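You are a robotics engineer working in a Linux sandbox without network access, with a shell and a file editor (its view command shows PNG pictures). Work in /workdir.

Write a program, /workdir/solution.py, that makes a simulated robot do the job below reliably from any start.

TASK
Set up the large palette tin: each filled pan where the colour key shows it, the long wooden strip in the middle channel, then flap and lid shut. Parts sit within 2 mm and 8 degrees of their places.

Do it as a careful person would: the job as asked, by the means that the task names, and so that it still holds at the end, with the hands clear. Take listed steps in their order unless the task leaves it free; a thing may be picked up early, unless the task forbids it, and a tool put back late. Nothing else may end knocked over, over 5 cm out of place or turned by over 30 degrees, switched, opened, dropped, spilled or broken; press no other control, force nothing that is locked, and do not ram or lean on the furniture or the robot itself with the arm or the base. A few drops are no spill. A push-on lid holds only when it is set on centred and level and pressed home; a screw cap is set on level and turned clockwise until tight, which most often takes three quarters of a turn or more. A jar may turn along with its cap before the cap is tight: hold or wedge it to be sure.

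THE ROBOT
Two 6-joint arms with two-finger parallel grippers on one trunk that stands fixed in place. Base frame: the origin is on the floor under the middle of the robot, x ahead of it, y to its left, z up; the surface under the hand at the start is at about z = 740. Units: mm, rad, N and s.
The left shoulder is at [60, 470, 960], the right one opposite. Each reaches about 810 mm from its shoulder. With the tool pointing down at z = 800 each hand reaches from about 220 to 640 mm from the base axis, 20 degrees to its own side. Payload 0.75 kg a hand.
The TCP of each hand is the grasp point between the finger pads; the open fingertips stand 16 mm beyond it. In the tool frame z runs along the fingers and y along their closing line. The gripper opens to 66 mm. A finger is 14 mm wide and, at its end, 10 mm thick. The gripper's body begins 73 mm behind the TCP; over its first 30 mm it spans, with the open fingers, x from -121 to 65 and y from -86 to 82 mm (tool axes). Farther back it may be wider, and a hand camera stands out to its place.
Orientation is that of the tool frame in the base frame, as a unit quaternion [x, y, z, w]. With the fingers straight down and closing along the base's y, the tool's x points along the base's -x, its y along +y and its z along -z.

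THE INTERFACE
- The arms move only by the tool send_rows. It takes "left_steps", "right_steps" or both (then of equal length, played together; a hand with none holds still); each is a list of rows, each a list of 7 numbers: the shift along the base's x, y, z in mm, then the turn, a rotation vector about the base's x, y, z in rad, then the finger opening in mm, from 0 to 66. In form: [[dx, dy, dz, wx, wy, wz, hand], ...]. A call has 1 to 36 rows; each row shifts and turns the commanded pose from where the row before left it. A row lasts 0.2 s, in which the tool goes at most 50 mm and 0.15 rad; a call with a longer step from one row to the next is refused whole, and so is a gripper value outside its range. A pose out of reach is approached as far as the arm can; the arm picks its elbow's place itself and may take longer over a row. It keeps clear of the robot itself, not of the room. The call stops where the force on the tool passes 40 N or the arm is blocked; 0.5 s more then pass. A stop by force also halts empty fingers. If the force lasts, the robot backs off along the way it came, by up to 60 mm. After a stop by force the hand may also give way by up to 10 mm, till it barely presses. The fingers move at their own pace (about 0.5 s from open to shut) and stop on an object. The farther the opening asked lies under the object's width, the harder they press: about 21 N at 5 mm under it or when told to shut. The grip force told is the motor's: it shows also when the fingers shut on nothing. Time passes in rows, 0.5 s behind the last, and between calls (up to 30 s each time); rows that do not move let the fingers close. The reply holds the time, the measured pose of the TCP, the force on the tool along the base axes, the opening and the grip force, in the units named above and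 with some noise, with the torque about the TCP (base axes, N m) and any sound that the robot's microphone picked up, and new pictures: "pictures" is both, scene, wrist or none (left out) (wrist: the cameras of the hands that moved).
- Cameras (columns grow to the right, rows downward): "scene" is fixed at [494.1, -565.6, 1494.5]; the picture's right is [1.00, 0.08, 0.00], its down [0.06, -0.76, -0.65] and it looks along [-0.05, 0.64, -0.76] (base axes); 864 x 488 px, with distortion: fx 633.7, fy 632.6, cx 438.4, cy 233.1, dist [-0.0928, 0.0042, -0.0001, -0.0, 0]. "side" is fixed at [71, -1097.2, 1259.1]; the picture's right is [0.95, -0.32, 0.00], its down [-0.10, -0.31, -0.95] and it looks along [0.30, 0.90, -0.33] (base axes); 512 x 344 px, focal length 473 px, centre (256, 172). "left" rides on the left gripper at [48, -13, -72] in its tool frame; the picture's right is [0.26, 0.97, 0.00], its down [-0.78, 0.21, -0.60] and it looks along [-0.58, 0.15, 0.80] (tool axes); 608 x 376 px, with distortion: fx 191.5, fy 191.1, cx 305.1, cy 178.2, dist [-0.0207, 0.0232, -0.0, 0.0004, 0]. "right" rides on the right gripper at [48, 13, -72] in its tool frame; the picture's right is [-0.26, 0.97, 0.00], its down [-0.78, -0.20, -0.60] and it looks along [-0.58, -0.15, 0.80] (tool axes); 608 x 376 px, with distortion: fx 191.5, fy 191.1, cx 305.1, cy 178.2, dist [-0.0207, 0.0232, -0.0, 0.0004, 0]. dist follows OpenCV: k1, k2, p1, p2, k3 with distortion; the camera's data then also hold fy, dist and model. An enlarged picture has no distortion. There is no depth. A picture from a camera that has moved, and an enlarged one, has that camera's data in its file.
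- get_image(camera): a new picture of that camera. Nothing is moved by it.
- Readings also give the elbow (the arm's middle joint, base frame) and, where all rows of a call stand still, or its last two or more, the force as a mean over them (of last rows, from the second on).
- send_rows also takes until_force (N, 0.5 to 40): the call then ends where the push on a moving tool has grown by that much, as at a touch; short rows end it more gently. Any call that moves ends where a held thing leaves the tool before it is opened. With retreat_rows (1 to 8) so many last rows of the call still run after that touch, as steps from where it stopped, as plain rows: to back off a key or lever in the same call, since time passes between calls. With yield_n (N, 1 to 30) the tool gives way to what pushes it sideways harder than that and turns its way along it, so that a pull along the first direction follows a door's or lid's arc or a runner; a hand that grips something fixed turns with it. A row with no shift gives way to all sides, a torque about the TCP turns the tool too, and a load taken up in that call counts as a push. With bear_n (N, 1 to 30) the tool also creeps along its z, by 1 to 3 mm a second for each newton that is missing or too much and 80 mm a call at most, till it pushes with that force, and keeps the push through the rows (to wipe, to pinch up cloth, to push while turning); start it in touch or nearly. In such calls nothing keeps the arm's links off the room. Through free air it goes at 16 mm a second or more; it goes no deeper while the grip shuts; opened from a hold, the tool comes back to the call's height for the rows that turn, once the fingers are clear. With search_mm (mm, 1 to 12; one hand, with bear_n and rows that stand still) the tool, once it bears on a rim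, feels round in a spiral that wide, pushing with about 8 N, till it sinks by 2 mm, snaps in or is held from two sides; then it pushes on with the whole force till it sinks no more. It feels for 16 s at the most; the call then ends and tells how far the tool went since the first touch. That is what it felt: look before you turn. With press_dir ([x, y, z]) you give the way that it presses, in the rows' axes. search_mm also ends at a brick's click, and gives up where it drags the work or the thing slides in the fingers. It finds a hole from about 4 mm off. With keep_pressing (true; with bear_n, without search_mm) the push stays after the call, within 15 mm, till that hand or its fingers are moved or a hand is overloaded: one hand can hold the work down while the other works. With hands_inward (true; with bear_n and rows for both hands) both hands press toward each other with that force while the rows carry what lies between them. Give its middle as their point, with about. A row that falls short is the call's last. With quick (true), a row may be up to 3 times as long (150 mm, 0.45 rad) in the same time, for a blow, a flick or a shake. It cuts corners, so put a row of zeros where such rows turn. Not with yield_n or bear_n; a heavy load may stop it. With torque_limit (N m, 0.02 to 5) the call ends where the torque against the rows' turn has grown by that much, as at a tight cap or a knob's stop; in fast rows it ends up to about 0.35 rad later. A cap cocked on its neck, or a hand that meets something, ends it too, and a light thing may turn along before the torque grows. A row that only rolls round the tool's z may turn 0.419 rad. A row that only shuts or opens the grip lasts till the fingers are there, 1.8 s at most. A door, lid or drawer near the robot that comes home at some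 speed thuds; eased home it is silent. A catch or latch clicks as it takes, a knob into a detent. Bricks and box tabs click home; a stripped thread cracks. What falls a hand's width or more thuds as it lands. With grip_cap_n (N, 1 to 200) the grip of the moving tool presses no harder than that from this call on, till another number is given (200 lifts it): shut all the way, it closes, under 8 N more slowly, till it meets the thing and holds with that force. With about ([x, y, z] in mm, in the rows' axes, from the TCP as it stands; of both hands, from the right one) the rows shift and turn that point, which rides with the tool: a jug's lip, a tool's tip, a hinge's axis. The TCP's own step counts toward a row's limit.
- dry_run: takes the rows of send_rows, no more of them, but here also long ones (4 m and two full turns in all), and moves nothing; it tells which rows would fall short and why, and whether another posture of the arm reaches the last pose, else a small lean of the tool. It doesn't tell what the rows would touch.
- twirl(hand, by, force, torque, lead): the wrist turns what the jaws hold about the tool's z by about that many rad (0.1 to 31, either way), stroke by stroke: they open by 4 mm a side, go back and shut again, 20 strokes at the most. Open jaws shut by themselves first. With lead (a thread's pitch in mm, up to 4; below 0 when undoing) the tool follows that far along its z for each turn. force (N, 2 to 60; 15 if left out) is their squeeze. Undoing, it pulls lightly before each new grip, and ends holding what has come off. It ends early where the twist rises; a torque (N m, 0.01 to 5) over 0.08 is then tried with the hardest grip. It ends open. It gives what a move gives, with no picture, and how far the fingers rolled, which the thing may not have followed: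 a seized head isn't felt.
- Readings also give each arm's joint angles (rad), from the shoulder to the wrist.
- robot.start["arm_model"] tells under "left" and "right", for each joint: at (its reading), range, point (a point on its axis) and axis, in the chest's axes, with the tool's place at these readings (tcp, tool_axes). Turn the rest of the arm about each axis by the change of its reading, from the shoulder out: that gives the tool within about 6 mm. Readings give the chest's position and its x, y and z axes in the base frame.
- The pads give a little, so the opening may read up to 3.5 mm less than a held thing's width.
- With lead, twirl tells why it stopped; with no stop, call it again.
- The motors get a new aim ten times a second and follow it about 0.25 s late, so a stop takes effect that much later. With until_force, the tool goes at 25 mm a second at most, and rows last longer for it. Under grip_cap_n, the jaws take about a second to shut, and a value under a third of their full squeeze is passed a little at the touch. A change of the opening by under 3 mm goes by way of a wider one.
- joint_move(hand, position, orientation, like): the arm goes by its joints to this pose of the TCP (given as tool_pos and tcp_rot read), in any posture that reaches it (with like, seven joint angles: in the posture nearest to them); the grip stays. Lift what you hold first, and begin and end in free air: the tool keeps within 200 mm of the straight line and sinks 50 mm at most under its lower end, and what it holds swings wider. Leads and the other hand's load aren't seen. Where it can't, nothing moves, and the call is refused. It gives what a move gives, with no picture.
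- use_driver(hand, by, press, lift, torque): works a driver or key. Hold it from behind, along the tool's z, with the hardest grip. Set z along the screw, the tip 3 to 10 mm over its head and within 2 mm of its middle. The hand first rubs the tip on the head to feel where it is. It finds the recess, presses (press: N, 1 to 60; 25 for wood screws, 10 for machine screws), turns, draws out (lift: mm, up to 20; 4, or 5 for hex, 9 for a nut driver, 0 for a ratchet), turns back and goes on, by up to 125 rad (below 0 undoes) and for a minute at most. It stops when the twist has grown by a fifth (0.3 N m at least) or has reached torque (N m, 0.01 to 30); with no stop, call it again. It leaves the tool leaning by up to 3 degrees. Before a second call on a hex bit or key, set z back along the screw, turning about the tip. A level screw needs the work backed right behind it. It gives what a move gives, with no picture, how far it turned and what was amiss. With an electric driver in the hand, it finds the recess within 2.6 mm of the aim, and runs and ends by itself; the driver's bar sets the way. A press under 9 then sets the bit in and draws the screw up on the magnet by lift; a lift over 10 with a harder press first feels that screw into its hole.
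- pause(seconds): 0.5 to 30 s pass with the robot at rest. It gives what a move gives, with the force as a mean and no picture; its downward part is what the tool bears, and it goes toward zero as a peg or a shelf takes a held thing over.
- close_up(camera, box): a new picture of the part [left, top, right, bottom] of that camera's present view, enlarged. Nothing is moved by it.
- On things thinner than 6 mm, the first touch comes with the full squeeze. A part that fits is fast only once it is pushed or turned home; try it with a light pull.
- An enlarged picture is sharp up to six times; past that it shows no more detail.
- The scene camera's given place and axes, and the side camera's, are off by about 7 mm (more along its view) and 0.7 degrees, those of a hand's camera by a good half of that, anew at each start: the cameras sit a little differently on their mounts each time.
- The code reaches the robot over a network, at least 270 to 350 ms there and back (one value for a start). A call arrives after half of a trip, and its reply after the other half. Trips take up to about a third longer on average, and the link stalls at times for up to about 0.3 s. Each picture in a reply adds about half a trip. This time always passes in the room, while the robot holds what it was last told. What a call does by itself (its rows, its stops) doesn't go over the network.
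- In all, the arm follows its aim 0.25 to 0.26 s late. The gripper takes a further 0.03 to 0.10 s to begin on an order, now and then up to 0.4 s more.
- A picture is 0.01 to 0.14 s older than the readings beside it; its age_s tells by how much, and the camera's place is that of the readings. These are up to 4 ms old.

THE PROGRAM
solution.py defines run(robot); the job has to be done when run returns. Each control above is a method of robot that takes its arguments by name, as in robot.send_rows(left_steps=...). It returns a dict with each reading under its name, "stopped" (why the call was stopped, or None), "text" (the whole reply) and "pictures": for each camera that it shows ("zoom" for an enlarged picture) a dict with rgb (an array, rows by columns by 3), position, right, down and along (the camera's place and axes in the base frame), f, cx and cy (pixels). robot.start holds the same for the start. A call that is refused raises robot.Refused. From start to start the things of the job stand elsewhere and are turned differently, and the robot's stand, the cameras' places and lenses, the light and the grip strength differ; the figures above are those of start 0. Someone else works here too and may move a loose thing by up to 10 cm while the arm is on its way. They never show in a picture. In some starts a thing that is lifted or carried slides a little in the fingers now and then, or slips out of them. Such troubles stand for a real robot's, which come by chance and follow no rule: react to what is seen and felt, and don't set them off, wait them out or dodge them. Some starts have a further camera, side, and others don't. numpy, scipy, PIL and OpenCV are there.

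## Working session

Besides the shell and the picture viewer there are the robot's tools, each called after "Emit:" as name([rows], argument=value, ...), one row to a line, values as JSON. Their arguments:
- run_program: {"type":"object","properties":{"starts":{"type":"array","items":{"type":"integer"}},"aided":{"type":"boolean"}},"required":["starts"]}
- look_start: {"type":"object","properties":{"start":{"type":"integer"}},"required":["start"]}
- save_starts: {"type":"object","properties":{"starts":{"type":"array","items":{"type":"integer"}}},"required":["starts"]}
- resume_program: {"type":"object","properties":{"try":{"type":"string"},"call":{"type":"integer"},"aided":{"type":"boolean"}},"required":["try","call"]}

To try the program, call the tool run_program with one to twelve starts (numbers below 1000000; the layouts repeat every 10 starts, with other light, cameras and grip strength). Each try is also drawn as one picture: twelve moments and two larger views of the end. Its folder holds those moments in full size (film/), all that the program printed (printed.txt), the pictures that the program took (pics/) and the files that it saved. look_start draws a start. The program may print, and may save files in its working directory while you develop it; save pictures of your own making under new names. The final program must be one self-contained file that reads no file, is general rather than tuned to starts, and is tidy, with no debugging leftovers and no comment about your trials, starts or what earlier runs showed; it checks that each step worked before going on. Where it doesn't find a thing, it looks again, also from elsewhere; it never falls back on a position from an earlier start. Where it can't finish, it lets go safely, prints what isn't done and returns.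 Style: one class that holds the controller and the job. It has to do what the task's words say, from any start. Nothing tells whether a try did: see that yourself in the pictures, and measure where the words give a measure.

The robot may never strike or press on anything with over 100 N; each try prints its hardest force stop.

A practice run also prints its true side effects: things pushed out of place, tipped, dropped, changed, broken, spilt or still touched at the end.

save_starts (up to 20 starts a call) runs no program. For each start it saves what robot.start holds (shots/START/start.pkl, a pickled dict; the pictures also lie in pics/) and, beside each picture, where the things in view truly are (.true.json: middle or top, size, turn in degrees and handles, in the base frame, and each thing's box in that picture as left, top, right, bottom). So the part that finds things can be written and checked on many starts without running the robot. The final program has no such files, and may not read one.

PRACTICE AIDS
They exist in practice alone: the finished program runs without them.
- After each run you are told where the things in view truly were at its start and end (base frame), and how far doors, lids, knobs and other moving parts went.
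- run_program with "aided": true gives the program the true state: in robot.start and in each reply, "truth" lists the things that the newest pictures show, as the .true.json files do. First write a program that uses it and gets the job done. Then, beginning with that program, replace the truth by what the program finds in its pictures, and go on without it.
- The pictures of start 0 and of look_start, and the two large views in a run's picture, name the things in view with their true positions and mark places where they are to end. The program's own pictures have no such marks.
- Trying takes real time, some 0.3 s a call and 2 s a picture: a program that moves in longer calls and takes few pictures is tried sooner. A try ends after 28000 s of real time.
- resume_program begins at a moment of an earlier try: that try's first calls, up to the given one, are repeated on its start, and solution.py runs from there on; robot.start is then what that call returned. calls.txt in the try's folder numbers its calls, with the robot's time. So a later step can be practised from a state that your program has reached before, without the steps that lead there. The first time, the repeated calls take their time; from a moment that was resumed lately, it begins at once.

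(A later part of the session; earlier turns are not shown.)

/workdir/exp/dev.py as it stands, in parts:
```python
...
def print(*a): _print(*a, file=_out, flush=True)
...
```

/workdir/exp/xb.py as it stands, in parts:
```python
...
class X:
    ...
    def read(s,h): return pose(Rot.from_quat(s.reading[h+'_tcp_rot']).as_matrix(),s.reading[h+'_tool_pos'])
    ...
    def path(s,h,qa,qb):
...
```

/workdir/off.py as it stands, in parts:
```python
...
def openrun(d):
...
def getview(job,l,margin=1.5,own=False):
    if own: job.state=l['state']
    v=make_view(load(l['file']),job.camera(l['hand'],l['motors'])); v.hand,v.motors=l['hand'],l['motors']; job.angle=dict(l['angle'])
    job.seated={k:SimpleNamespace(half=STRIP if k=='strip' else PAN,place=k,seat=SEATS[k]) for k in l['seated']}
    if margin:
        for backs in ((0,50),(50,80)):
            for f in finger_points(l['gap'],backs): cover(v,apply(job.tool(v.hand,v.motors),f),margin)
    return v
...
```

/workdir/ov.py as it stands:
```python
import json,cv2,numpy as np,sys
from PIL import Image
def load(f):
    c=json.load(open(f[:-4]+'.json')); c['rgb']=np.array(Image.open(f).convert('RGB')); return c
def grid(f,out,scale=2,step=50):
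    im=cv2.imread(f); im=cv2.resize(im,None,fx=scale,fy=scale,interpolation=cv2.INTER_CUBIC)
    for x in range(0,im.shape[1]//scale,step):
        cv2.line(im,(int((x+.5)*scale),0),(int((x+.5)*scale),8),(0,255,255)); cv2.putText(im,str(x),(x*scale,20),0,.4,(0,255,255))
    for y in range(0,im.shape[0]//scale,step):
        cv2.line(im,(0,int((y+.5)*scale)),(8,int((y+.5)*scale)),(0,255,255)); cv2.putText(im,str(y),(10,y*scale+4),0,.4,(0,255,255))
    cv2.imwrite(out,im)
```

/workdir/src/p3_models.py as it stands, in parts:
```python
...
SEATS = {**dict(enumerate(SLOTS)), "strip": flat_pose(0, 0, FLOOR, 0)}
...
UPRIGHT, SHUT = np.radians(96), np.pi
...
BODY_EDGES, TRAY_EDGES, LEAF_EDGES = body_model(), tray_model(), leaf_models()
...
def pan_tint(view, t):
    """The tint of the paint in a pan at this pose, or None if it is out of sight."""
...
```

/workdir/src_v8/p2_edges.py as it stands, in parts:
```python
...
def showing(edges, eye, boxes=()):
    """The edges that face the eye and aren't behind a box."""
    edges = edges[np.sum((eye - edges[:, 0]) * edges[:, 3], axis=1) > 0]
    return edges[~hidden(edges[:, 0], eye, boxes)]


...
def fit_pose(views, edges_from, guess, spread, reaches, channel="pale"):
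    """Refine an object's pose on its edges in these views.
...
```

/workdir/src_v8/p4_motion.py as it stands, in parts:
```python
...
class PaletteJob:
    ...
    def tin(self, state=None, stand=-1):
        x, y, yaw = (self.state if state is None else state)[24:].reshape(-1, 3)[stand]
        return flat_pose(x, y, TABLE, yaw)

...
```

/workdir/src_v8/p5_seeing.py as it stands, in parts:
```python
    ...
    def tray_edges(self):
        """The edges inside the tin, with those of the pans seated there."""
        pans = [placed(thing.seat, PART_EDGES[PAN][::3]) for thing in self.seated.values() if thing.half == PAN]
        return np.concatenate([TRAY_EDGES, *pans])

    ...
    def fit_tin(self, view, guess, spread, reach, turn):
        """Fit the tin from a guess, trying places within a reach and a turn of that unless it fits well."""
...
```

```bash
cd /workdir; cat src/p2_edges.py; sed -n 172,420p src/p5_seeing.py
```

```text
def make_view(picture, camera):
    """An enlarged (distortion-free) picture from a camera at this pose, prepared for measuring."""
    rgb = np.asarray(picture["rgb"], np.float32)
    soft = cv2.GaussianBlur(rgb, (0, 0), 0.7)
    return SimpleNamespace(rgb=rgb, pale=soft.min(axis=2), warm=np.maximum(soft[..., 0] - soft[..., 2] + 25, 0),
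                           lit=np.minimum(soft.max(axis=2), 120), free=np.ones(rgb.shape[:2], np.uint8),
                           camera=camera, f=picture["f"], centre=np.array([picture["cx"], picture["cy"]]) - 0.5)


def in_camera(view, points):
    return (points - view.camera[:3, 3]) @ view.camera[:3, :3]


def project(view, points):
    """The pixels at which points show; far outside the picture for those that aren't in front of the camera."""
    p = in_camera(view, points)
    return np.where(p[..., 2:] > 20, view.f * p[..., :2] / np.maximum(p[..., 2:], 20) + view.centre, -1e4)


def sample(image, pixels, nearest=False):
    """Values of an image at pixels (rows x columns x 2); zero outside it."""
    return cv2.remap(image, pixels.astype(np.float32), None, cv2.INTER_NEAREST if nearest else cv2.INTER_LINEAR)


def in_sight(view, points):
    """Which points show in the part of the picture that may be measured."""
    pixels = project(view, points)
    if not pixels.size:
        return np.zeros(0, bool)
    return sample(view.free, pixels.reshape(-1, *pixels.shape[-2:]), nearest=True).reshape(pixels.shape[:-1]) > 0


def outline(half_x, half_y, radius, z, step, x=0.0):
    """Edges round a level rounded rectangle that is brighter inside.

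    An edge is four vectors: a point, its tangent, the way to the brighter side and the side it shows from.
    """
    rows = []
    for side in range(4):
        a, b = (half_x, half_y) if side % 2 == 0 else (half_y, half_x)
        count = max(1, round(2 * (b - radius) / step))
        part = [(a, s * (b - radius), 0.0) for s in (np.arange(count) * 2 + 1) / count - 1]
        count = round(radius * np.pi / 2 / step)
        part += [(a - radius + radius * np.cos(t), b - radius + radius * np.sin(t), t)
                 for t in (np.arange(count) + 0.5) * np.pi / 2 / max(count, 1)]
        for u, v, t in part:
            outward = rz(side * np.pi / 2 + t)
            rows.append([rz(side * np.pi / 2) @ (u, v, z) + (x, 0, 0), outward[:, 1], -outward[:, 0], UP])
    return np.array(rows)


def segment(start, end, bright, step, face=UP):
    """Edges along a straight line."""
    start, end = np.asarray(start, float), np.asarray(end, float)
    count = max(1, round(np.linalg.norm(end - start) / step))
    rows = np.empty((count, 4, 3))
    rows[:, 0] = start + np.outer((np.arange(count) + 0.5) / count, end - start)
    rows[:, 1], rows[:, 2], rows[:, 3] = unit(end - start), bright, face
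    return rows


def flipped(edges):
    """The same edges, brighter on the other side."""
    return edges * np.array([1, 1, -1, 1])[:, None]


def faced(edges, sign):
    """The same edges, showing only from their brighter (1) or darker (-1) side."""
    return np.concatenate([edges[:, :3], sign * edges[:, 2:3]], axis=1)


def showing(edges, eye, boxes=()):
    """The edges that face the eye and aren't behind a box."""
    edges = edges[np.sum((eye - edges[:, 0]) * edges[:, 3], axis=1) > 0]
    return edges[~hidden(edges[:, 0], eye, boxes)]


def silhouette(edges, eye, boxes=()):
    """Of the borders of a solid's faces, those that make its outline as the eye sees it."""
    return showing(faced(showing(edges, eye), 1), eye, boxes)


def placed(t, edges):
    out = edges @ t[:3, :3].T
    out[:, 0] += t[:3, 3]
    return out


def hidden(points, eye, boxes):
    """Which points lie behind one of the boxes (pose, low corner, high corner), seen from the eye."""
    out = np.zeros(len(points), bool)
    for t, low, high in boxes:
        back = inverse(t)
        start = apply(back, eye)
        ray = apply(back, points) - start
        ray[np.abs(ray) < 1e-9] = 1e-9
        a, b = (low - start) / ray, (high - start) / ray
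        enter, leave = np.minimum(a, b).max(axis=1), np.maximum(a, b).min(axis=1)
        out |= (enter < leave) & (enter < 0.999) & (leave > 0)
    return out


def edge_slopes(view, edges, reach, channel):
    """Which edges are in view, their pixels and normals, and the picture's slope at each pixel across them."""
    points = edges[:, 0]
    pixels = project(view, points)
    along = project(view, points + 0.1 * edges[:, 1]) - pixels
    along /= np.linalg.norm(along, axis=1, keepdims=True) + 1e-9
    normal = along[:, ::-1] * (1, -1)
    normal *= np.sign(np.sum(normal * (project(view, points + 0.1 * edges[:, 2]) - pixels), axis=1, keepdims=True))
    line = pixels[:, None] + normal[:, None] * np.arange(-reach - 2, reach + 3)[:, None]
    values = sum(sample(getattr(view, channel), line + k * along[:, None]) for k in (-2, 0, 2)) / 3
    slopes = (values[:, 2:] - values[:, :-2]) / (values[:, 2:] + values[:, :-2] + 40)
    return sample(view.free, line, nearest=True).all(axis=1), pixels, normal, slopes


def match_edges(view, edges, reach, channel):
    """The picture's edge nearest to each model edge: pixel, normal and slope (zero where there is none)."""
    usable, pixels, normal, slopes = edge_slopes(view, edges, reach, channel)
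    middle, offsets = slopes[:, 1:-1], np.arange(-reach, reach + 1)
    crests = (middle >= slopes[:, :-2]) & (middle > slopes[:, 2:]) & (middle > 0.012)
    merit = np.where(crests, np.sqrt(np.abs(middle)), 0) * np.exp(-0.5 * (offsets / (0.8 * reach)) ** 2)
    best, row = merit.argmax(axis=1), np.arange(len(edges))
    before, peak, after = slopes[row, best], slopes[row, best + 1], slopes[row, best + 2]
    shift = offsets[best] + 0.5 * (before - after) / np.minimum(before - 2 * peak + after, -1e-6)
    found = usable & (merit[row, best] > 0)
    return usable, pixels + normal * np.where(found, shift, 0)[:, None], normal, np.where(found, peak, 0)


def fit_pose(views, edges_from, guess, spread, reaches, channel="pale"):
    """Refine an object's pose on its edges in these views.

    edges_from(eye) gives the edges that show from an eye in the object's frame. spread is the doubt in the
    guess (mm and rad, object's axes); reaches are the search widths of the passes (mm). The fit tells how many
    edges were seen, the count and the share of them that were met, and a score that also weighs how clear they are.
    """
    t, prior = guess, np.diag(1 / np.asarray(spread, float) ** 2)
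    for reach_mm in reaches:
        seen, terms = 0, []
        for view in views:
            edges = edges_from(apply(inverse(t), view.camera[:3, 3]))
            edges = edges[in_sight(view, apply(t, edges[:, 0]))]
            if len(edges) > 2:
                depth = np.median(in_camera(view, apply(t, edges[:, 0]))[:, 2])
                reach = int(np.clip(round(reach_mm * view.f / depth), 2, 40))
                usable, pixels, normal, slope = match_edges(view, placed(t, edges), reach, channel)
                seen, keep = seen + usable.sum(), slope > 0
                terms.append((view, edges[keep, 0], pixels[keep], normal[keep], slope[keep], reach))
        for _ in range(4):
            offset = np.r_[(t[:3, 3] - guess[:3, 3]) @ guess[:3, :3], rotvec(guess[:3, :3].T @ t[:3, :3])]
            information, pull, count, score = prior.copy(), -prior @ offset, 0, 0.0
            for view, points, pixels, normal, slope, reach in terms:
                p = in_camera(view, apply(t, points))
                miss = np.sum((pixels - view.centre - view.f * p[:, :2] / p[:, 2:]) * normal, axis=1)
                across = np.c_[normal, -np.sum(normal * p[:, :2], axis=1) / p[:, 2]] * view.f / p[:, 2:]
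                across = across @ view.camera[:3, :3].T @ t[:3, :3]
                jacobian = np.c_[across, np.cross(points, across)]
                w = np.minimum(slope / 0.08, 1) / (1 + (miss / (0.3 * reach)) ** 2) ** 2 / max(0.3 * reach, 1) ** 2
                information += jacobian.T @ (jacobian * w[:, None])
                pull += jacobian.T @ (w * miss)
                met = np.abs(miss) < np.maximum(max(1.2, 0.25 * reach), 0.35 * view.f / p[:, 2])
                count, score = count + met.sum(), score + np.sqrt(slope[met]).sum()
            step = np.linalg.solve(information, pull)
            t = t @ pose(rot(step[3:]), step[:3])
    return SimpleNamespace(pose=t, seen=seen, count=count, share=count / max(seen, 1), score=score,
                           information=information - prior)


def best_fit(fits, expected=None):
    """The fit with the best score; of those that score much alike, the nearest to an expected pose."""
    return max(fits, key=lambda fit: fit.score - (0 if expected is None else
                                                  0.7 * np.linalg.norm((fit.pose - expected)[:3, 3])))


def fit_noise(fit, view, wobble):
    """The covariance of a fitted pose in its own axes, with the camera's pose wobbling by so much."""
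    t = inverse(view.camera) @ fit.pose
    turn = t[:3, :3].T
    lever = np.block([[turn, turn @ np.cross(np.eye(3), t[:3, 3]).T], [np.zeros((3, 3)), turn]]) * wobble
    return np.linalg.inv(fit.information / 4 + np.diag([1e-3] * 3 + [10] * 3)) + lever @ lever.T
    def calibrate(self, hand):
        """Find the arm's and its camera's true geometry by looking at the tin from all round."""
        self.find_tin(hand)
        placed_fingers, inward = self.find_fingers(hand), self.inward(hand)
        for distance, turn, lean in ((290, 0, 0.1), (250, -1, -0.3), (210, 0.5, 0.6), (190, 1, 0), (160, 1, 0.45)):
            tin = self.tin()
            if self.look_from(hand, tin[:3, 3], distance, turn * inward, lean):
                if self.see_tin(self.view_of(hand, square(tin, 110, 100), margin=3), search=True) is None:
                    self.find_tin(hand)
                placed_fingers = placed_fingers or self.find_fingers(hand)
        if not placed_fingers:
            raise RuntimeError(f"the {hand} hand's fingers could not be made out in its camera")

    def read_key(self):
        """Read the colours from the key inside the lid. Paint in a pan looks a little darker and duller."""
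        for turn in (0, 0.4, -0.4, 1.0):
            card = self.tin() @ pose(position=SWATCHES.mean(axis=0))
            hand = self.nearest(card[:3, 3])
            if self.look_from(hand, card[:3, 3], 270, wrap(yaw_of(card), np.pi) + turn, 0.1):
                view = self.view_of(hand, square(card, 75, 95))
                tin = self.see_tin(view)
                if tin is None:
                    self.find_tin(hand)
                    continue
                for place, swatch in enumerate(SWATCHES):
                    colour, white = (colour_at(view, tin @ pose(position=swatch - (x, 0, 0)), 7, 5) for x in (0, 20))
                    if colour is not None and white is not None:
                        self.key[place] = tint(colour, white) * (1, 0.93, 0.93) - (3.5, 0, 0)
            if len(self.key) == len(SLOTS):
                return
        raise RuntimeError("the colour key could not be read")

    # ---- Seeing the parts -------------------------------------------------------------------------

    def parts_in(self, view, half, centre, half_size):
        """The parts of a size that lie on the table round a point, as this view shows them."""
        top, found = top_view(view, TABLE + PART_HEIGHT, centre, half_size, 0.7 if half == PAN else 1.5), []
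        for rating, t in pan_places(top) if half == PAN else strip_places(top):
            if rating > 0.28 and not self.in_tin(t, 4):
                thing = SimpleNamespace(half=half, tint=np.zeros(3), rating=rating,
                                        place="strip" if half == STRIP else None)
                fit = fit_part([view], thing, shifted(t, (0, 0, -PART_HEIGHT)), (3, 3, 1.5, 0.006, 0.006, 0.12),
                               (3, 3, 2), moved(self.tin(), self.tin_boxes()))
                thing.pose = flat_pose(*fit.pose[:2, 3], TABLE, yaw_of(fit.pose))
                if half == PAN:
                    thing.tint = pan_tint(view, fit.pose)
                if fit.share > 0.42 and thing.tint is not None:
                    found.append(thing)
        return found

    def note(self, found):
        """Add what was found with bare table round it to the loose parts, each part as it showed best."""
        def on_bare(thing):
            ring = outline(thing.half[0] + 12, thing.half[1] + 12, 10, 0, 5)[:, 0]
            return np.mean(self.room_round(apply(thing.pose, ring)) > 1)

        for new in sorted(found, key=lambda thing: -thing.rating * on_bare(thing)):
            if new.half == STRIP:
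                again = self.known("strip")
            else:
                again = any(old.half == PAN and np.hypot(*(old.pose - new.pose)[:2, 3]) < 16 for old in self.loose)
            if not again and on_bare(new) > 0.12 and new.pose[0, 3] < self.card_foot:
                self.loose.append(new)

    def known(self, place):
        return place in self.seated or any(thing.place == place for thing in self.loose)

    def scan(self, hand, point, heading, distance=330):
        """Look at a stretch of the table and note its colours. Returns the parts that show on it."""
        if not self.look_from(hand, point, distance, heading):
            return []
        reach = distance / 330
        view = self.view_of(hand, square(flat_pose(*point, heading), 75 * reach, 130 * reach))
        self.see_tin(view)
        pans = self.parts_in(view, PAN, point, 175 * reach)
        for box in moved(self.tin(), [TIN_BODY, *map(self.leaf_box, LEAVES)]):
            cover(view, corners(box), 0)
        seen = cv2.erode(in_sight(view, GROUND).astype(np.uint8), np.ones((3, 3))) > 0
        self.ground[seen] = sample(cv2.GaussianBlur(view.rgb, (0, 0), 2), project(view, GROUND))[seen]
        return pans + self.parts_in(view, STRIP, point, 240 * reach)

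    def survey(self, lanes=(115,)):
        """Look over the table afresh, along lanes at these distances on either side of the tin."""
        hands = sorted(HANDS, key=self.parked)
        self.find_tin(hands[0])
        self.loose, self.ground[:] = [thing for thing in self.loose if not on_table(thing.pose)], np.nan
        tin, found = self.tin(), []
        for hand, lane, x in product(hands, lanes, (275, 385, 495, 605)):
            side = np.sign(self.shoulder[hand][1])
            found += self.scan(hand, np.array([x, tin[1, 3] + side * lane, TABLE]), -0.26 * side)
        for point in apply(tin, [(-100, -40, 0), (-100, 40, 0)]) if self.angle["flap"] else ():
            found += self.scan(self.nearest(point), point, yaw_of(tin), 240)
        self.map_table()
        self.note(found)
        self.assign()

    def map_table(self):
        """Mark where the table is bare, and find the foot of the standing key behind it."""
        shade = np.log(self.ground + 10)
        hue = shade - shade.mean(axis=2, keepdims=True)
        x, y, _ = np.moveaxis(apply(inverse(self.tin()), GROUND), 2, 0)
        beside = (np.abs(x) < 130) & (np.abs(np.abs(y) - 130) < 35)
        self.bare = np.linalg.norm(hue - np.nanmedian(hue[beside], axis=0), axis=2) < 0.1
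        share = self.bare[np.abs(GROUND[:, 0, 1] - self.tin()[1, 3]) < 170].mean(axis=0)
        self.card_foot = max(GROUND[0, share > 0.25, 0].max(initial=0), NEAREST_CARD - 30)

    def white_spots(self):
        """Where the map of the table has something white and as small as a pan, yet no part is known."""
        pale = np.nan_to_num(self.ground).min(axis=2)
        white = (pale > 1.4 * np.median(pale[self.bare])) & (pale > 0.75 * self.ground.max(axis=2))
        count, labels = cv2.connectedComponents(white.astype(np.uint8))
        spots = [GROUND[labels == k].mean(axis=0) for k in range(1, count) if 8 < np.sum(labels == k) < 90]
        ring = outline(32, 32, 31, 0, 5)[:, 0]
        return [spot for spot in spots if np.mean(self.room_round(spot + ring) > 1) > 0.4
                and all(np.linalg.norm(spot - thing.pose[:3, 3]) > 22 for thing in self.loose)]

    def assign(self):
        """Give each loose pan the open place whose colour on the key suits it, if one does.

        A pan has to wait while the place of one that is still missing would suit it nearly as well.
        """
        pans = [thing for thing in self.loose if thing.half == PAN]
        places = [place for place in self.key if place not in self.seated]
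        apart = np.array([np.linalg.norm(pan.tint - self.key[place]) for pan in pans for place in places])
        apart = apart.reshape(len(pans), len(places))
        pairs = [pair for pair in zip(*linear_sum_assignment(np.minimum(apart, SAME_TINT))) if apart[pair] < SAME_TINT]
        unclaimed = np.delete(apart, [column for _, column in pairs], axis=1)
        for pan in pans:
            pan.place = None
        for row, column in pairs:
            if np.all(unclaimed[row] > apart[row, column] + 8):
                pans[row].place = places[column]

    def two_views(self, hand, point, half_size):
        """Views of a point from above and from aslant. In the tin, only those that it shows in, and placed by it."""
        views, bearing, inside = [], self.bearing(hand, point), self.in_tin(pose(position=point))
        across = bearing + wrap(yaw_of(self.tin()) - bearing, np.pi)
        for heading, lean in ((bearing, 0.0), (across, 0.6), (bearing + 0.6, 0.3), (bearing - 0.6, 0.3)):
            if len(views) < 2 and self.look_from(hand, point, 115 + 0.9 * half_size, heading, lean, views):
                view = self.view_of(hand, square(pose(position=point), half_size, half_size))
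                view.tin = self.see_tin(view)
                if view.tin is not None or not inside:
                    views.append(view)
        for view in views if inside else ():
            view.camera = self.tin() @ inverse(view.tin) @ view.camera
        return views

    def fit_seated(self, views, thing):
        """Fit a part as lying flat in its place."""
        return fit_part(views, thing, self.seat(thing.place), (1, 1, 0.05, 0.001, 0.001, 0.03), (2, 1, 0.5),
                        self.obstacles(without=thing) if thing.half == STRIP else ())

    def guesses(self, view, thing, point):
        """Poses from which to fit a part that lies round a point, maybe raised and tilted by what is under it."""
        eye, top = view.camera[:3, 3], top_view(view, point[2], point, 60 + thing.half[1], 1.0)
        if thing.half == PAN:
            taken = [self.seat(place) for place in self.seated] + [other.pose for other in self.loose]
            rims = [place for place in pan_places(top) if all(np.hypot(*(place[1] - t)[:2, 3]) > 6 for t in taken)]
            places, tilts = paint_places(top, thing.tint) + rims[:3], (0.25, 0.2)
        else:
            places, tilts = strip_places(top), (0.05, 0.2)
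            for x, y in product((0, 3, -3), (3, -3, 8, -8)) if self.in_tin(pose(position=point)) else ():
                yield self.seat("strip") @ pose(rot((0.035 * np.sign(y), 0, 0)), (x, y, 2.7 + abs(x)))
        for (_, t), z, tilt in product(places, (11, 16, 21, 27), ((0, 0), (1, 0), (-1, 0), (0, 1), (0, -1))):
            t = shifted(t, (eye - t[:3, 3]) * (TABLE + z - t[2, 3]) / (eye[2] - t[2, 3]))
            yield t @ pose(rot(np.r_[np.multiply(tilt, tilts), 0])) @ pose(position=(0, 0, -PART_HEIGHT))

    def locate(self, hand, thing, point):
        """Find a part near a point, however it lies, and note it as seated or loose. Returns whether it showed."""
        def like_it(fit):
            return (fit.count >= 60 and resembles(views[0], fit, thing)
                    and colour_at(views[0], shifted(fit.pose, 10 * UP), 7, 7) is not None
                    and separation([part_box(shifted(fit.pose, 3 * UP), thing.half)], boxes) > -4)

        point = np.array([*point[:2], TABLE + 14])
        views, boxes = self.two_views(hand, point, 45 + 0.6 * thing.half[1]), self.obstacles(without=thing)
        if not views:
            return False
        fits = [self.fit_seated(views, thing)]
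        fits[0].score *= 1.15
        if fits[0].share < 0.85 or not like_it(fits[0]):
            fits += [fit_part(views, thing, guess, (3, 3, 3, 0.2, 0.2, 0.15), (3, 2, 1, 0.5), boxes)
                     for guess in self.guesses(views[0], thing, point)]
        fit = next(filter(like_it, sorted(fits, key=lambda fit: -fit.score)), None)
        if not self.in_tin(pose(position=point), -20) and (fit is None or fit.share < 0.75):
            t = fit_tumbled(views, thing, point, boxes)
            if t is not None and (fit is None or t[2, 2] > -0.5):
                thing.pose = t
                self.loose.append(thing)
                return True
        if fit is None:
            return False
        thing.pose, flat = fit.pose, flat_pose(*fit.pose[:2, 3], TABLE, yaw_of(fit.pose))
        alone = separation([room_over(flat, thing.half, 0)], boxes) > 2
        if not self.in_tin(flat) and (alone or (fit.pose[2, 3] < TABLE + 6 and fit.pose[2, 2] > 0.98)):
            thing.pose = flat
        if self.sits(thing):
            thing.seat = inverse(self.tin()) @ thing.pose
            self.seated[thing.place] = thing
        else:
            self.loose.append(thing)
        return True

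    def off_seat(self, thing):
        """A part's pose relative to its seat."""
        return max(both_ways(inverse(self.seat(thing.place)) @ thing.pose), key=lambda t: t[0, 0])

    def sits(self, thing):
        t = self.off_seat(thing)
        return np.abs(t[:2, 3]).max() < 2 and apply(t, RIMS[thing.half])[:, 2].max() < PART_HEIGHT + 2.2
```

```bash
cd /workdir; cat > t80.py <<'EOF'
from off import *
import re
out=[]
for d in sorted(glob.glob('/workdir/runs/03[0-6]*')+glob.glob('/workdir/runs/02[6-9]*')):
    if not os.path.exists(d+'/log.pkl') or not os.path.exists(d+'/dev.txt'): continue
    S=re.findall(r'#(\d+)\]\s+see_leaf (\w+) (\d+)',open(d+'/dev.txt').read())
    if not S: continue
    try: job,L=openrun(d)
    except Exception as e: print(d,'x',e); continue
    for n,name,a in S:
        i=max(k for k,l in enumerate(L) if l['n']<=int(n)); l=L[i]
        if 'file' not in l: continue
        st=L[i+1]['state'] if i+1<len(L) else job.R['state']
        job.state=st; v=getview(job,l,3); tin=job.tin()
        fit=job.fit_tin(v,tin,np.array((4,4,.8,.004,.004,.04)),28,.155); tin=fit.pose
        e=LEAF_EDGES[name,0.0]
        f=lambda E:fit_pose([v], lambda eye: showing(E, eye), tin, (0.5, 0.5, 0.5, 0.002, 0.002, 0.002), (1, 0.6))
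        o,s,t=f(e[np.abs(e[:,0,0])>60]),f(LEAF_EDGES['flap',SHUT]),f(job.tray_edges())
        tn=[pan_tint(v,tin@SEATS[p]) for p in range(14) if p in job.seated]
        ks=[job.key[p] for p in range(14) if p in job.seated]
        dd=[np.linalg.norm(a_-k) for a_,k in zip(tn,ks) if a_ is not None]
        print(os.path.basename(d)[:3]+os.path.basename(d)[9:],n,name,a,'fit %.2f'%fit.share,'open %.2f/%d shut %.2f/%d tray %.2f/%d'%(o.share,o.seen,s.share,s.seen,t.share,t.seen),'pans',len(tn),len(dd),int(np.sum(np.array(dd)<25)),flush=True)
EOF
python3 t80.py > my/t80.txt 2>&1; sort -k3,3 -k4n my/t80.txt | awk '$3=="flap" && $4>0 || $3=="lid"' | cut -c1-110; echo; awk '$3=="flap" && $4==0' my/t80.txt | sort -k8 | head -5
```

```text
034101 521 flap 82 fit 0.97 open 0.00/64 shut 0.08/99 tray 0.75/1121 pans 14 13 13
035128 417 flap 82 fit 0.97 open 0.09/65 shut 0.06/98 tray 0.79/1079 pans 13 12 12
02638 599 flap 84 fit 1.00 open 0.02/104 shut 0.37/90 tray 0.78/1009 pans 14 13 12
02745 378 flap 84 fit 0.97 open 0.05/64 shut 0.53/96 tray 0.77/1052 pans 13 12 12
02747 571 flap 84 fit 0.96 open 0.03/64 shut 0.02/97 tray 0.74/1117 pans 14 13 13
034101 317 flap 84 fit 0.96 open 0.05/66 shut 0.03/101 tray 0.79/975 pans 11 11 11
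034104 922 flap 84 fit 0.93 open 0.05/66 shut 0.14/103 tray 0.55/1140 pans 14 14 14
034108 409 flap 84 fit 1.00 open 0.13/105 shut 0.22/91 tray 0.80/960 pans 12 12 12
034108 646 flap 84 fit 1.00 open 0.04/107 shut 0.33/92 tray 0.77/1035 pans 14 13 13
035123 572 flap 84 fit 0.97 open 0.05/63 shut 0.03/96 tray 0.78/1102 pans 14 13 13
035127 495 flap 84 fit 0.97 open 0.03/64 shut 0.04/96 tray 0.74/1115 pans 14 13 13
036131 611 flap 84 fit 0.97 open 0.03/64 shut 0.02/97 tray 0.79/1108 pans 14 13 13
036138 595 flap 84 fit 1.00 open 0.02/105 shut 0.21/91 tray 0.73/1015 pans 14 13 12
036148 442 flap 84 fit 0.96 open 0.14/63 shut 0.02/94 tray 0.75/1041 pans 13 12 12
036148 587 flap 84 fit 0.96 open 0.09/64 shut 0.01/97 tray 0.70/1119 pans 14 13 13
02631 604 flap 85 fit 0.96 open 0.02/63 shut 0.52/95 tray 0.74/1081 pans 14 13 13
02632 449 flap 85 fit 0.97 open 0.05/64 shut 0.03/96 tray 0.75/1114 pans 14 13 13
02636 356 flap 85 fit 0.96 open 0.08/65 shut 0.51/96 tray 0.73/1001 pans 12 11 11
02636 555 flap 85 fit 0.95 open 0.06/63 shut 0.02/95 tray 0.77/1094 pans 14 13 13
02638 459 flap 85 fit 0.97 open 0.06/65 shut 0.10/98 tray 0.81/1077 pans 13 12 12
02639 634 flap 85 fit 0.97 open 0.02/65 shut 0.04/105 tray 0.78/1148 pans 14 14 14
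02740 396 flap 85 fit 0.97 open 0.05/64 shut 0.02/97 tray 0.77/933 pans 11 10 9
02740 605 flap 85 fit 0.97 open 0.05/64 shut 0.03/96 tray 0.80/1115 pans 14 13 13
02743 428 flap 85 fit 0.97 open 0.02/66 shut 0.06/104 tray 0.78/1083 pans 13 12 12
02743 593 flap 85 fit 0.96 open 0.03/64 shut 0.04/95 tray 0.68/1096 pans 14 13 13
02747 337 flap 85 fit 0.96 open 0.02/64 shut 0.52/95 tray 0.76/933 pans 11 10 10
034106 382 flap 85 fit 0.96 open 0.05/65 shut 0.49/95 tray 0.69/996 pans 12 11 11
034106 594 flap 85 fit 0.94 open 0.08/65 shut 0.00/98 tray 0.75/1108 pans 14 13 13
034109 328 flap 85 fit 0.97 open 0.11/65 shut 0.03/99 tray 0.82/967 pans 11 10 10
034109 529 flap 85 fit 0.96 open 0.02/63 shut 0.53/94 tray 0.70/1095 pans 14 13 13
035120 394 flap 85 fit 0.96 open 0.06/65 shut 0.52/96 tray 0.79/940 pans 11 10 10
035120 607 flap 85 fit 0.96 open 0.00/63 shut 0.01/94 tray 0.70/1093 pans 14 13 13
035123 420 flap 85 fit 0.96 open 0.08/64 shut 0.03/100 tray 0.73/1064 pans 13 12 12
035124 358 flap 85 fit 0.97 open 0.02/63 shut 0.01/96 tray 0.75/1011 pans 12 11 11
035124 569 flap 85 fit 0.96 open 0.00/63 shut 0.55/94 tray 0.76/1084 pans 14 13 13
035125 437 flap 85 fit 0.97 open 0.03/65 shut 0.49/97 tray 0.73/1066 pans 13 12 12
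035125 599 flap 85 fit 0.96 open 0.02/64 shut 0.03/96 tray 0.62/1101 pans 14 13 13
035127 379 flap 85 fit 0.96 open 0.00/65 shut 0.54/96 tray 0.79/1053 pans 13 12 12
035128 603 flap 85 fit 0.96 open 0.03/62 shut 0.04/91 tray 0.77/1055 pans 14 13 13
036131 369 flap 85 fit 0.97 open 0.00/65 shut 0.04/99 tray 0.75/973 pans 11 10 10
036132 504 flap 85 fit 0.96 open 0.03/64 shut 0.03/96 tray 0.70/1103 pans 14 13 12
036138 357 flap 85 fit 0.96 open 0.08/64 shut 0.02/96 tray 0.78/960 pans 11 10 10
02631 391 flap 86 fit 0.96 open 0.00/65 shut 0.05/96 tray 0.78/963 pans 11 10 10
02639 402 flap 86 fit 0.96 open 0.03/63 shut 0.02/94 tray 0.74/920 pans 11 10 10
02744 394 flap 86 fit 0.96 open 0.08/63 shut 0.02/96 tray 0.83/994 pans 11 11 11
02745 542 flap 86 fit 0.96 open 0.00/64 shut 0.01/96 tray 0.74/1105 pans 14 13 13
034102 480 flap 86 fit 0.96 open 0.00/63 shut 0.02/94 tray 0.72/1091 pans 14 13 13
036136 423 flap 86 fit 0.96 open 0.03/66 shut 0.55/97 tray 0.78/1001 pans 12 11 11
036136 598 flap 86 fit 0.93 open 0.06/63 shut 0.01/94 tray 0.67/1073 pans 14 13 11
036139 371 flap 86 fit 0.96 open 0.06/64 shut 0.01/97 tray 0.69/954 pans 11 10 10
034104 401 flap 90 fit 0.96 open 0.03/65 shut 0.05/95 tray 0.75/1012 pans 12 11 11
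02631 615 flap 180 fit 0.97 open 0.00/64 shut 1.00/97 tray 0.12/1125 pans 14 13 1
02632 459 flap 180 fit 0.97 open 0.00/64 shut 1.00/102 tray 0.12/1144 pans 14 14 2
02636 565 flap 180 fit 0.97 open 0.00/65 shut 1.00/102 tray 0.12/1139 pans 14 13 0
02638 609 flap 180 fit 1.00 open 0.00/107 shut 1.00/92 tray 0.11/1039 pans 14 13 2
02639 645 flap 180 fit 0.96 open 0.00/64 shut 1.00/97 tray 0.12/1125 pans 14 13 1
02740 616 flap 180 fit 0.97 open 0.00/64 shut 0.99/102 tray 0.12/1139 pans 14 13 1
02743 603 flap 180 fit 0.96 open 0.00/63 shut 1.00/97 tray 0.12/1112 pans 14 13 0
02745 552 flap 180 fit 0.97 open 0.00/62 shut 1.00/95 tray 0.12/1106 pans 14 13 1
02747 581 flap 180 fit 0.96 open 0.00/64 shut 1.00/98 tray 0.12/1130 pans 14 13 1
034101 532 flap 180 fit 0.97 open 0.00/64 shut 1.00/101 tray 0.12/1137 pans 14 13 1
034102 490 flap 180 fit 0.97 open 0.00/62 shut 1.00/95 tray 0.12/1097 pans 14 13 1
034104 933 flap 180 fit 0.97 open 0.00/65 shut 1.00/102 tray 0.12/1146 pans 14 14 2
034106 604 flap 180 fit 0.96 open 0.00/66 shut 1.00/108 tray 0.12/1156 pans 14 14 1
034108 657 flap 180 fit 0.97 open 0.00/64 shut 1.00/103 tray 0.12/1148 pans 14 14 2
034109 540 flap 180 fit 0.97 open 0.00/64 shut 1.00/101 tray 0.12/1138 pans 14 13 1
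035120 618 flap 180 fit 0.97 open 0.00/66 shut 1.00/109 tray 0.12/1158 pans 14 14 1
035123 582 flap 180 fit 0.96 open 0.00/64 shut 1.00/96 tray 0.12/1101 pans 14 13 0
035124 579 flap 180 fit 0.97 open 0.00/63 shut 1.00/97 tray 0.12/1114 pans 14 13 1
035125 609 flap 180 fit 0.96 open 0.00/63 shut 1.00/97 tray 0.12/1123 pans 14 13 1
035127 505 flap 180 fit 0.97 open 0.00/66 shut 1.00/106 tray 0.12/1153 pans 14 14 2
035128 614 flap 180 fit 1.00 open 0.00/105 shut 1.00/92 tray 0.11/1039 pans 14 13 2
036131 622 flap 180 fit 0.96 open 0.00/63 shut 1.00/97 tray 0.12/1115 pans 14 13 0
036132 514 flap 180 fit 0.96 open 0.00/64 shut 1.00/103 tray 0.12/1145 pans 14 14 1
036136 608 flap 180 fit 0.92 open 0.00/62 shut 0.99/95 tray 0.12/1093 pans 14 13 0
036138 606 flap 180 fit 0.97 open 0.00/64 shut 1.00/101 tray 0.12/1139 pans 14 13 1
036139 586 flap 180 fit 0.96 open 0.02/63 shut 0.53/94 tray 0.55/1093 pans 14 13 13
036148 598 flap 180 fit 1.00 open 0.00/105 shut 1.00/92 tray 0.11/998 pans 14 13 1
02638 626 lid 0 fit 1.00 open 0.96/244 shut 1.00/91 tray 0.12/1044 pans 14 13 1
02747 595 lid 0 fit 1.00 open 0.96/244 shut 1.00/90 tray 0.13/1011 pans 14 13 1
034102 502 lid 0 fit 1.00 open 0.96/230 shut 1.00/89 tray 0.12/1020 pans 14 12 0
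036148 612 lid 0 fit 0.99 open 1.00/161 shut 0.99/94 tray 0.08/1061 pans 14 13 1
036148 626 lid 0 fit 0.99 open 1.00/161 shut 0.99/93 tray 0.08/1046 pans 14 13 1
034108 671 lid 88 fit 0.99 open 0.07/163 shut 0.99/93 tray 0.09/1046 pans 14 13 2
034102 518 lid 90 fit 1.00 open 0.06/226 shut 1.00/82 tray 0.11/943 pans 14 11 1
035125 621 lid 90 fit 1.00 open 0.10/231 shut 1.00/85 tray 0.12/960 pans 14 12 1
036138 620 lid 90 fit 0.97 open 0.02/164 shut 0.96/97 tray 0.09/1081 pans 14 13 1
02638 642 lid 91 fit 0.99 open 0.02/164 shut 0.99/93 tray 0.10/1060 pans 14 13 2
02745 565 lid 91 fit 1.00 open 0.09/234 shut 1.00/87 tray 0.10/1014 pans 14 12 1
02747 609 lid 91 fit 1.00 open 0.03/238 shut 1.00/88 tray 0.12/1020 pans 14 12 2
035127 520 lid 91 fit 1.00 open 0.10/241 shut 1.00/90 tray 0.12/1038 pans 14 12 2
02639 657 lid 92 fit 0.99 open 0.01/230 shut 0.99/87 tray 0.10/999 pans 14 12 1
02740 629 lid 92 fit 1.00 open 0.08/246 shut 1.00/92 tray 0.09/1057 pans 14 13 1
02743 616 lid 92 fit 1.00 open 0.01/231 shut 1.00/87 tray 0.10/975 pans 14 12 0
034101 544 lid 92 fit 1.00 open 0.11/246 shut 1.00/91 tray 0.11/1050 pans 14 13 1
036131 637 lid 92 fit 1.00 open 0.08/226 shut 1.00/85 tray 0.11/967 pans 14 12 0
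036148 638 lid 92 fit 0.93 open 0.01/161 shut 0.94/93 tray 0.07/1053 pans 14 13 1
02631 630 lid 94 fit 1.00 open 0.09/236 shut 1.00/88 tray 0.11/987 pans 14 12 1
02636 578 lid 94 fit 1.00 open 0.05/239 shut 1.00/88 tray 0.12/1029 pans 14 12 2
034104 945 lid 94 fit 1.00 open 0.03/246 shut 1.00/91 tray 0.09/1051 pans 14 13 1
035120 631 lid 94 fit 1.00 open 0.00/228 shut 1.00/85 tray 0.12/960 pans 14 12 0
035124 592 lid 94 fit 1.00 open 0.03/238 shut 1.00/87 tray 0.11/1004 pans 14 12 1
036136 622 lid 94 fit 1.00 open 0.03/239 shut 1.00/87 tray 0.12/1020 pans 14 12 1
02632 472 lid 96 fit 1.00 open 0.07/233 shut 1.00/87 tray 0.10/979 pans 14 12 1
034106 619 lid 96 fit 0.99 open 0.10/238 shut 0.99/87 tray 0.11/1010 pans 14 12 2
034109 555 lid 96 fit 1.00 open 0.06/239 shut 1.00/90 tray 0.11/1032 pans 14 12 1
035123 594 lid 96 fit 1.00 open 0.00/239 shut 1.00/88 tray 0.12/1029 pans 14 12 0
035128 631 lid 97 fit 0.84 open 0.02/257 shut 0.80/100 tray 0.08/1112 pans 14 13 1
036132 527 lid 97 fit 1.00 open 0.06/241 shut 1.00/89 tray 0.10/1029 pans 14 12 0
036139 606 lid 180 fit 0.66 open 0.06/257 shut 0.60/121 tray 0.35/1162 pans 14 14 14

036138 445 flap 0 fit 1.00 open 0.77/105 shut 0.24/91 tray 0.73/910 pans 11 11 10
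02638 528 flap 0 fit 1.00 open 0.84/97 shut 0.39/88 tray 0.79/956 pans 13 12 11
034108 504 flap 0 fit 1.00 open 1.00/100 shut 0.30/90 tray 0.79/950 pans 12 11 11
035128 488 flap 0 fit 1.00 open 1.00/100 shut 0.34/90 tray 0.79/1004 pans 13 12 12
036148 511 flap 0 fit 1.00 open 1.00/101 shut 0.36/90 tray 0.81/1007 pans 13 12 12
```

```bash
cd /workdir; for d in runs/02[67]* runs/03[456]*; do echo "== $d"; grep -A4 "LEAF.*'lid', True" $d/dev.txt | grep -v shot | grep -v "^--" | sed "s/'cost.*}//; s/time: .*//; s/the commanded pose.*//" | grep -v "NEW STAND" | cut -c1-190; done 2>/dev/null | head -150
```

```text
== runs/026_start31
[1506s #624] LEAF right c 0.6 {'side': -1, 'radius': 80, 'heading': 0, 'first': 0.3, 'last': 1.3, 'lean': 0,  [-0.  -0.2 -1.4] 1.8 F 3.5
[1512s #625]    after 1.8 3.7
[1524s #630]   see_leaf lid 94 (1.0, 121)
== runs/026_start32
[1080s #466] LEAF right c 0.5 {'side': -1, 'radius': 80, 'heading': 3.14, 'first': 0.1, 'last': 1.15, 'lean': 0,  [-2.4 -0.4 -1.3] 1.6 F 3.7
[1085s #467]    after 1.7 3.7
[1095s #472]   see_leaf lid 96 (1.0, 120)
== runs/026_start36
[1372s #572] LEAF left c 0.6 {'side': 1, 'radius': 80, 'heading': 0, 'first': 0.3, 'last': 1.3, 'lean': 0,  [-0.9  1.7 -1. ] 1.6 F 3.4
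[1377s #573]    after 1.9 3.5
[1389s #578]   see_leaf lid 94 (1.0, 121)
== runs/026_start37
== runs/026_start38
[1514s #618] LEAF right c 3.7 {'side': -1, 'radius': 80, 'heading': 0, 'first': 0.1, 'last': 0.8, 'lean': 0.3,  [-1.7 -1.5 -0.3] 3.3 F 4.1
  !! call 619 send_rows stopped in row 13 (right hand): the held thing left the tool; 
[1519s #621]    after 0.1 25.6
[1528s #626]   see_leaf lid 0 (1.0, 124)
[1555s #636] LEAF left c 3.6 {'side': -1, 'radius': 62, 'heading': 0, 'first': 0.5, 'last': 1.3, 'lean': 0.15,  [ 1.3  2.  -2.5] 2.5 F 3.9
[1560s #637]    after 2.5 2.4
[1572s #642]   see_leaf lid 91 (0.99, 125)
== runs/026_start39
[1631s #651] LEAF right c 0.2 {'side': -1, 'radius': 80, 'heading': 0, 'first': 0.1, 'last': 1.3, 'lean': 0,  [-1.  -0.1 -1.7] 1.0 F 32.3
[1636s #652]    after 1.7 4.0
[1648s #657]   see_leaf lid 92 (0.99, 119)
== runs/027_start37
== runs/027_start40
[1465s #623] LEAF right c 0.5 {'side': -1, 'radius': 80, 'heading': 0, 'first': 0.3, 'last': 1.3, 'lean': 0,  [-0.5  0.5 -0.8] 1.7 F 3.9
[1470s #624]    after 1.6 2.9
[1482s #629]   see_leaf lid 92 (1.0, 125)
== runs/027_start43
[1481s #610] LEAF right c 0.7 {'side': -1, 'radius': 80, 'heading': 0, 'first': 0.3, 'last': 1.3, 'lean': 0,  [-2.3 -0.4 -1.7] 1.6 F 3.4
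[1486s #611]    after 1.6 3.2
[1498s #616]   see_leaf lid 92 (1.0, 120)
== runs/027_start44
== runs/027_start45
[1388s #559] LEAF right c 0.8 {'side': -1, 'radius': 80, 'heading': 0, 'first': 0.5, 'last': 1.3, 'lean': 0,  [-1.8  0.1 -4. ] 1.8 F 3.8
[1394s #560]    after 1.8 3.8
[1405s #565]   see_leaf lid 91 (1.0, 120)
== runs/027_start47
[1406s #587] LEAF right c 0.8 {'side': -1, 'radius': 80, 'heading': 0, 'first': 0.5, 'last': 1.3, 'lean': 0,  [-0.4  1.1 -1.3] 2.3 F 1.8
  !! call 588 send_rows stopped in row 17 (right hand): the held thing left the tool; 
[1413s #590]    after 0.0 23.7
[1425s #595]   see_leaf lid 0 (1.0, 123)
[1445s #603] LEAF left c 0.8 {'side': 1, 'radius': 80, 'heading': 0, 'first': 0.5, 'last': 1.3, 'lean': 0,  [-0.   2.2 -1.4] 1.7 F 2.5
[1450s #604]    after 1.7 2.5
[1461s #609]   see_leaf lid 91 (1.0, 121)
== runs/034_start101
[1291s #538] LEAF right c 0.7 {'side': -1, 'radius': 80, 'heading': 0, 'first': 0.3, 'last': 1.3, 'lean': 0,  [-1.1  0.  -1.4] 1.7 F 3.0
[1297s #539]    after 1.6 3.5
[1308s #544]   see_leaf lid 92 (1.0, 124)
== runs/034_start102
[1091s #496] LEAF right c 0.5 {'side': -1, 'radius': 80, 'heading': 3.14, 'first': 0.1, 'last': 1.15, 'lean': 0,  [-2.8  0.4 -2.2] 1.4 F 9.5
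[1096s #497]    after 1.4 10.3
[1106s #502]   see_leaf lid 0 (1.0, 122)
[1130s #512] LEAF right c 0.8 {'side': 1, 'radius': 80, 'heading': 0, 'first': 0.5, 'last': 1.3, 'lean': 0,  [-0.5  1.  -1.2] 1.6 F 3.4
[1135s #513]    after 1.6 3.1
[1146s #518]   see_leaf lid 90 (1.0, 115)
== runs/034_start104
[2304s #939] LEAF right c 0.6 {'side': -1, 'radius': 80, 'heading': 0, 'first': 0.3, 'last': 1.3, 'lean': 0,  [-1.7  0.8 -0.7] 1.9 F 3.4
[2309s #940]    after 2.0 3.4
[2320s #945]   see_leaf lid 94 (1.0, 125)
== runs/034_start106
[1451s #613] LEAF left c 0.8 {'side': 1, 'radius': 80, 'heading': 0, 'first': 0.3, 'last': 1.3, 'lean': 0,  [-0.8  2.7 -2.4] 1.7 F 3.5
[1456s #614]    after 1.7 3.5
[1468s #619]   see_leaf lid 96 (0.99, 119)
== runs/034_start108
[1665s #665] LEAF left c 3.6 {'side': -1, 'radius': 62, 'heading': 0, 'first': 0.5, 'last': 1.3, 'lean': 0.15,  [-0.7  1.6 -2.6] 2.3 F 3.5
[1670s #666]    after 2.1 1.3
[1683s #671]   see_leaf lid 88 (0.99, 125)
== runs/034_start109
[1324s #549] LEAF right c 0.3 {'side': -1, 'radius': 80, 'heading': 0, 'first': 0.1, 'last': 1.3, 'lean': 0,  [-1.4 -0.4 -2.3] 2.0 F 3.9
[1329s #550]    after 2.0 3.8
[1340s #555]   see_leaf lid 96 (1.0, 123)
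== runs/035_start120
[1520s #625] LEAF right c 0.6 {'side': -1, 'radius': 80, 'heading': 0, 'first': 0.3, 'last': 1.3, 'lean': 0,  [-2.9 -1.  -2.1] 1.7 F 4.3
[1525s #626]    after 1.5 3.6
[1536s #631]   see_leaf lid 94 (1.0, 118)
== runs/035_start123
[1425s #588] LEAF right c 0.6 {'side': -1, 'radius': 80, 'heading': 0, 'first': 0.1, 'last': 1.3, 'lean': 0,  [-1.8  1.1 -1.3] 1.6 F 4.1
[1430s #589]    after 1.9 2.7
[1442s #594]   see_leaf lid 96 (1.0, 121)
== runs/035_start124
[1464s #586] LEAF right c 0.6 {'side': -1, 'radius': 80, 'heading': 0, 'first': 0.3, 'last': 1.3, 'lean': 0,  [-2.4 -0.5 -1.3] 1.7 F 4.1
[1470s #587]    after 1.9 3.4
[1482s #592]   see_leaf lid 94 (1.0, 120)
== runs/035_start125
[1483s #615] LEAF right c 0.8 {'side': -1, 'radius': 80, 'heading': 0, 'first': 0.5, 'last': 1.3, 'lean': 0,  [-0.3 -0.9 -1.8] 2.1 F 2.1
[1488s #616]    after 2.1 1.9
[1499s #621]   see_leaf lid 90 (1.0, 118)
== runs/035_start127
[1224s #514] LEAF left c 0.8 {'side': 1, 'radius': 80, 'heading': 0, 'first': 0.5, 'last': 1.3, 'lean': 0,  [ 0.4  0.7 -1. ] 2.0 F 3.0
[1230s #515]    after 1.9 3.1
[1241s #520]   see_leaf lid 91 (1.0, 123)
== runs/035_start128
[1597s #623] LEAF right c 3.0 {'side': -1, 'radius': 80, 'heading': 0, 'first': 0.1, 'last': 0.8, 'lean': 0.15,  [-0.4 -0.6 -1.9] 2.9 F 4.1
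[1602s #624]    after 2.1 1.3
  !! call 627 send_rows None 
  !! call 628 send_rows None 
== runs/036_start131
[1491s #631] LEAF right c 0.6 {'side': -1, 'radius': 80, 'heading': 0, 'first': 0.3, 'last': 1.3, 'lean': 0,  [-2.1 -0.6 -5. ] 1.9 F 3.9
[1496s #632]    after 1.8 3.5
[1507s #637]   see_leaf lid 92 (1.0, 118)
== runs/036_start132
[1169s #521] LEAF right c 0.5 {'side': -1, 'radius': 80, 'heading': 3.14, 'first': 0.1, 'last': 1.15, 'lean': 0,  [-2.3 -0.1 -1.5] 1.7 F 4.3
[1174s #522]    after 1.7 2.5
[1184s #527]   see_leaf lid 97 (1.0, 122)
== runs/036_start136
[1487s #616] LEAF left c 0.6 {'side': 1, 'radius': 80, 'heading': 0, 'first': 0.3, 'last': 1.3, 'lean': 0,  [ 1.9  0.2 -1.5] 2.0 F 2.2
[1492s #617]    after 2.0 2.9
[1504s #622]   see_leaf lid 94 (1.0, 120)
== runs/036_start138
[1543s #614] LEAF left c 1.9 {'side': -1, 'radius': 80, 'heading': 0, 'first': 0.7, 'last': 1.3, 'lean': 0,  [ 1.3  0.7 -2.7] 1.8 F 3.8
[1548s #615]    after 2.1 3.7
[1561s #620]   see_leaf lid 90 (0.98, 129)
== runs/036_start139
[1506s #596] LEAF right c 0.2 {'side': -1, 'radius': 80, 'heading': 0, 'first': 0.1, 'last': 1.3, 'lean': 0,  [-1.1  0.2 -1.3] 0.9 F 32.9
[1511s #597]    after 2.0 3.3
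[1529s #606]   see_leaf lid 180 (0.59, 110)
== runs/036_start148
[1555s #605] LEAF left c 2.1 {'side': -1, 'radius': 80, 'heading': 0, 'first': 0.7, 'last': 1.3, 'lean': 0,  [-0.3  2.2 -1.6] 1.8 F 2.1
  !! call 606 send_rows stopped in row 17 (left hand): the held thing left the tool; 
[1562s #608]    after 0.1 17.1
[1571s #612]   see_leaf lid 0 (0.99, 127)
[1590s #619] LEAF left c 2.7 {'side': -1, 'radius': 62, 'heading': 0, 'first': 0.7, 'last': 1.3, 'lean': 0,  [ 0.8  1.1 -2.2] 1.8 F 2.9
  !! call 620 send_rows stopped in row 13 (left hand): the held thing left the tool; 
[1596s #622]    after 1.0 0.0
[1605s #626]   see_leaf lid 0 (0.99, 125)
[1621s #632] LEAF left c 3.2 {'side': -1, 'radius': 80, 'heading': 0, 'first': 0.7, 'last': 1.3, 'lean': 0,  [-0.2 -0.5 -1.8] 1.6 F 3.7
[1626s #633]    after 1.7 2.0
[1639s #638]   see_leaf lid 92 (0.93, 117)
```

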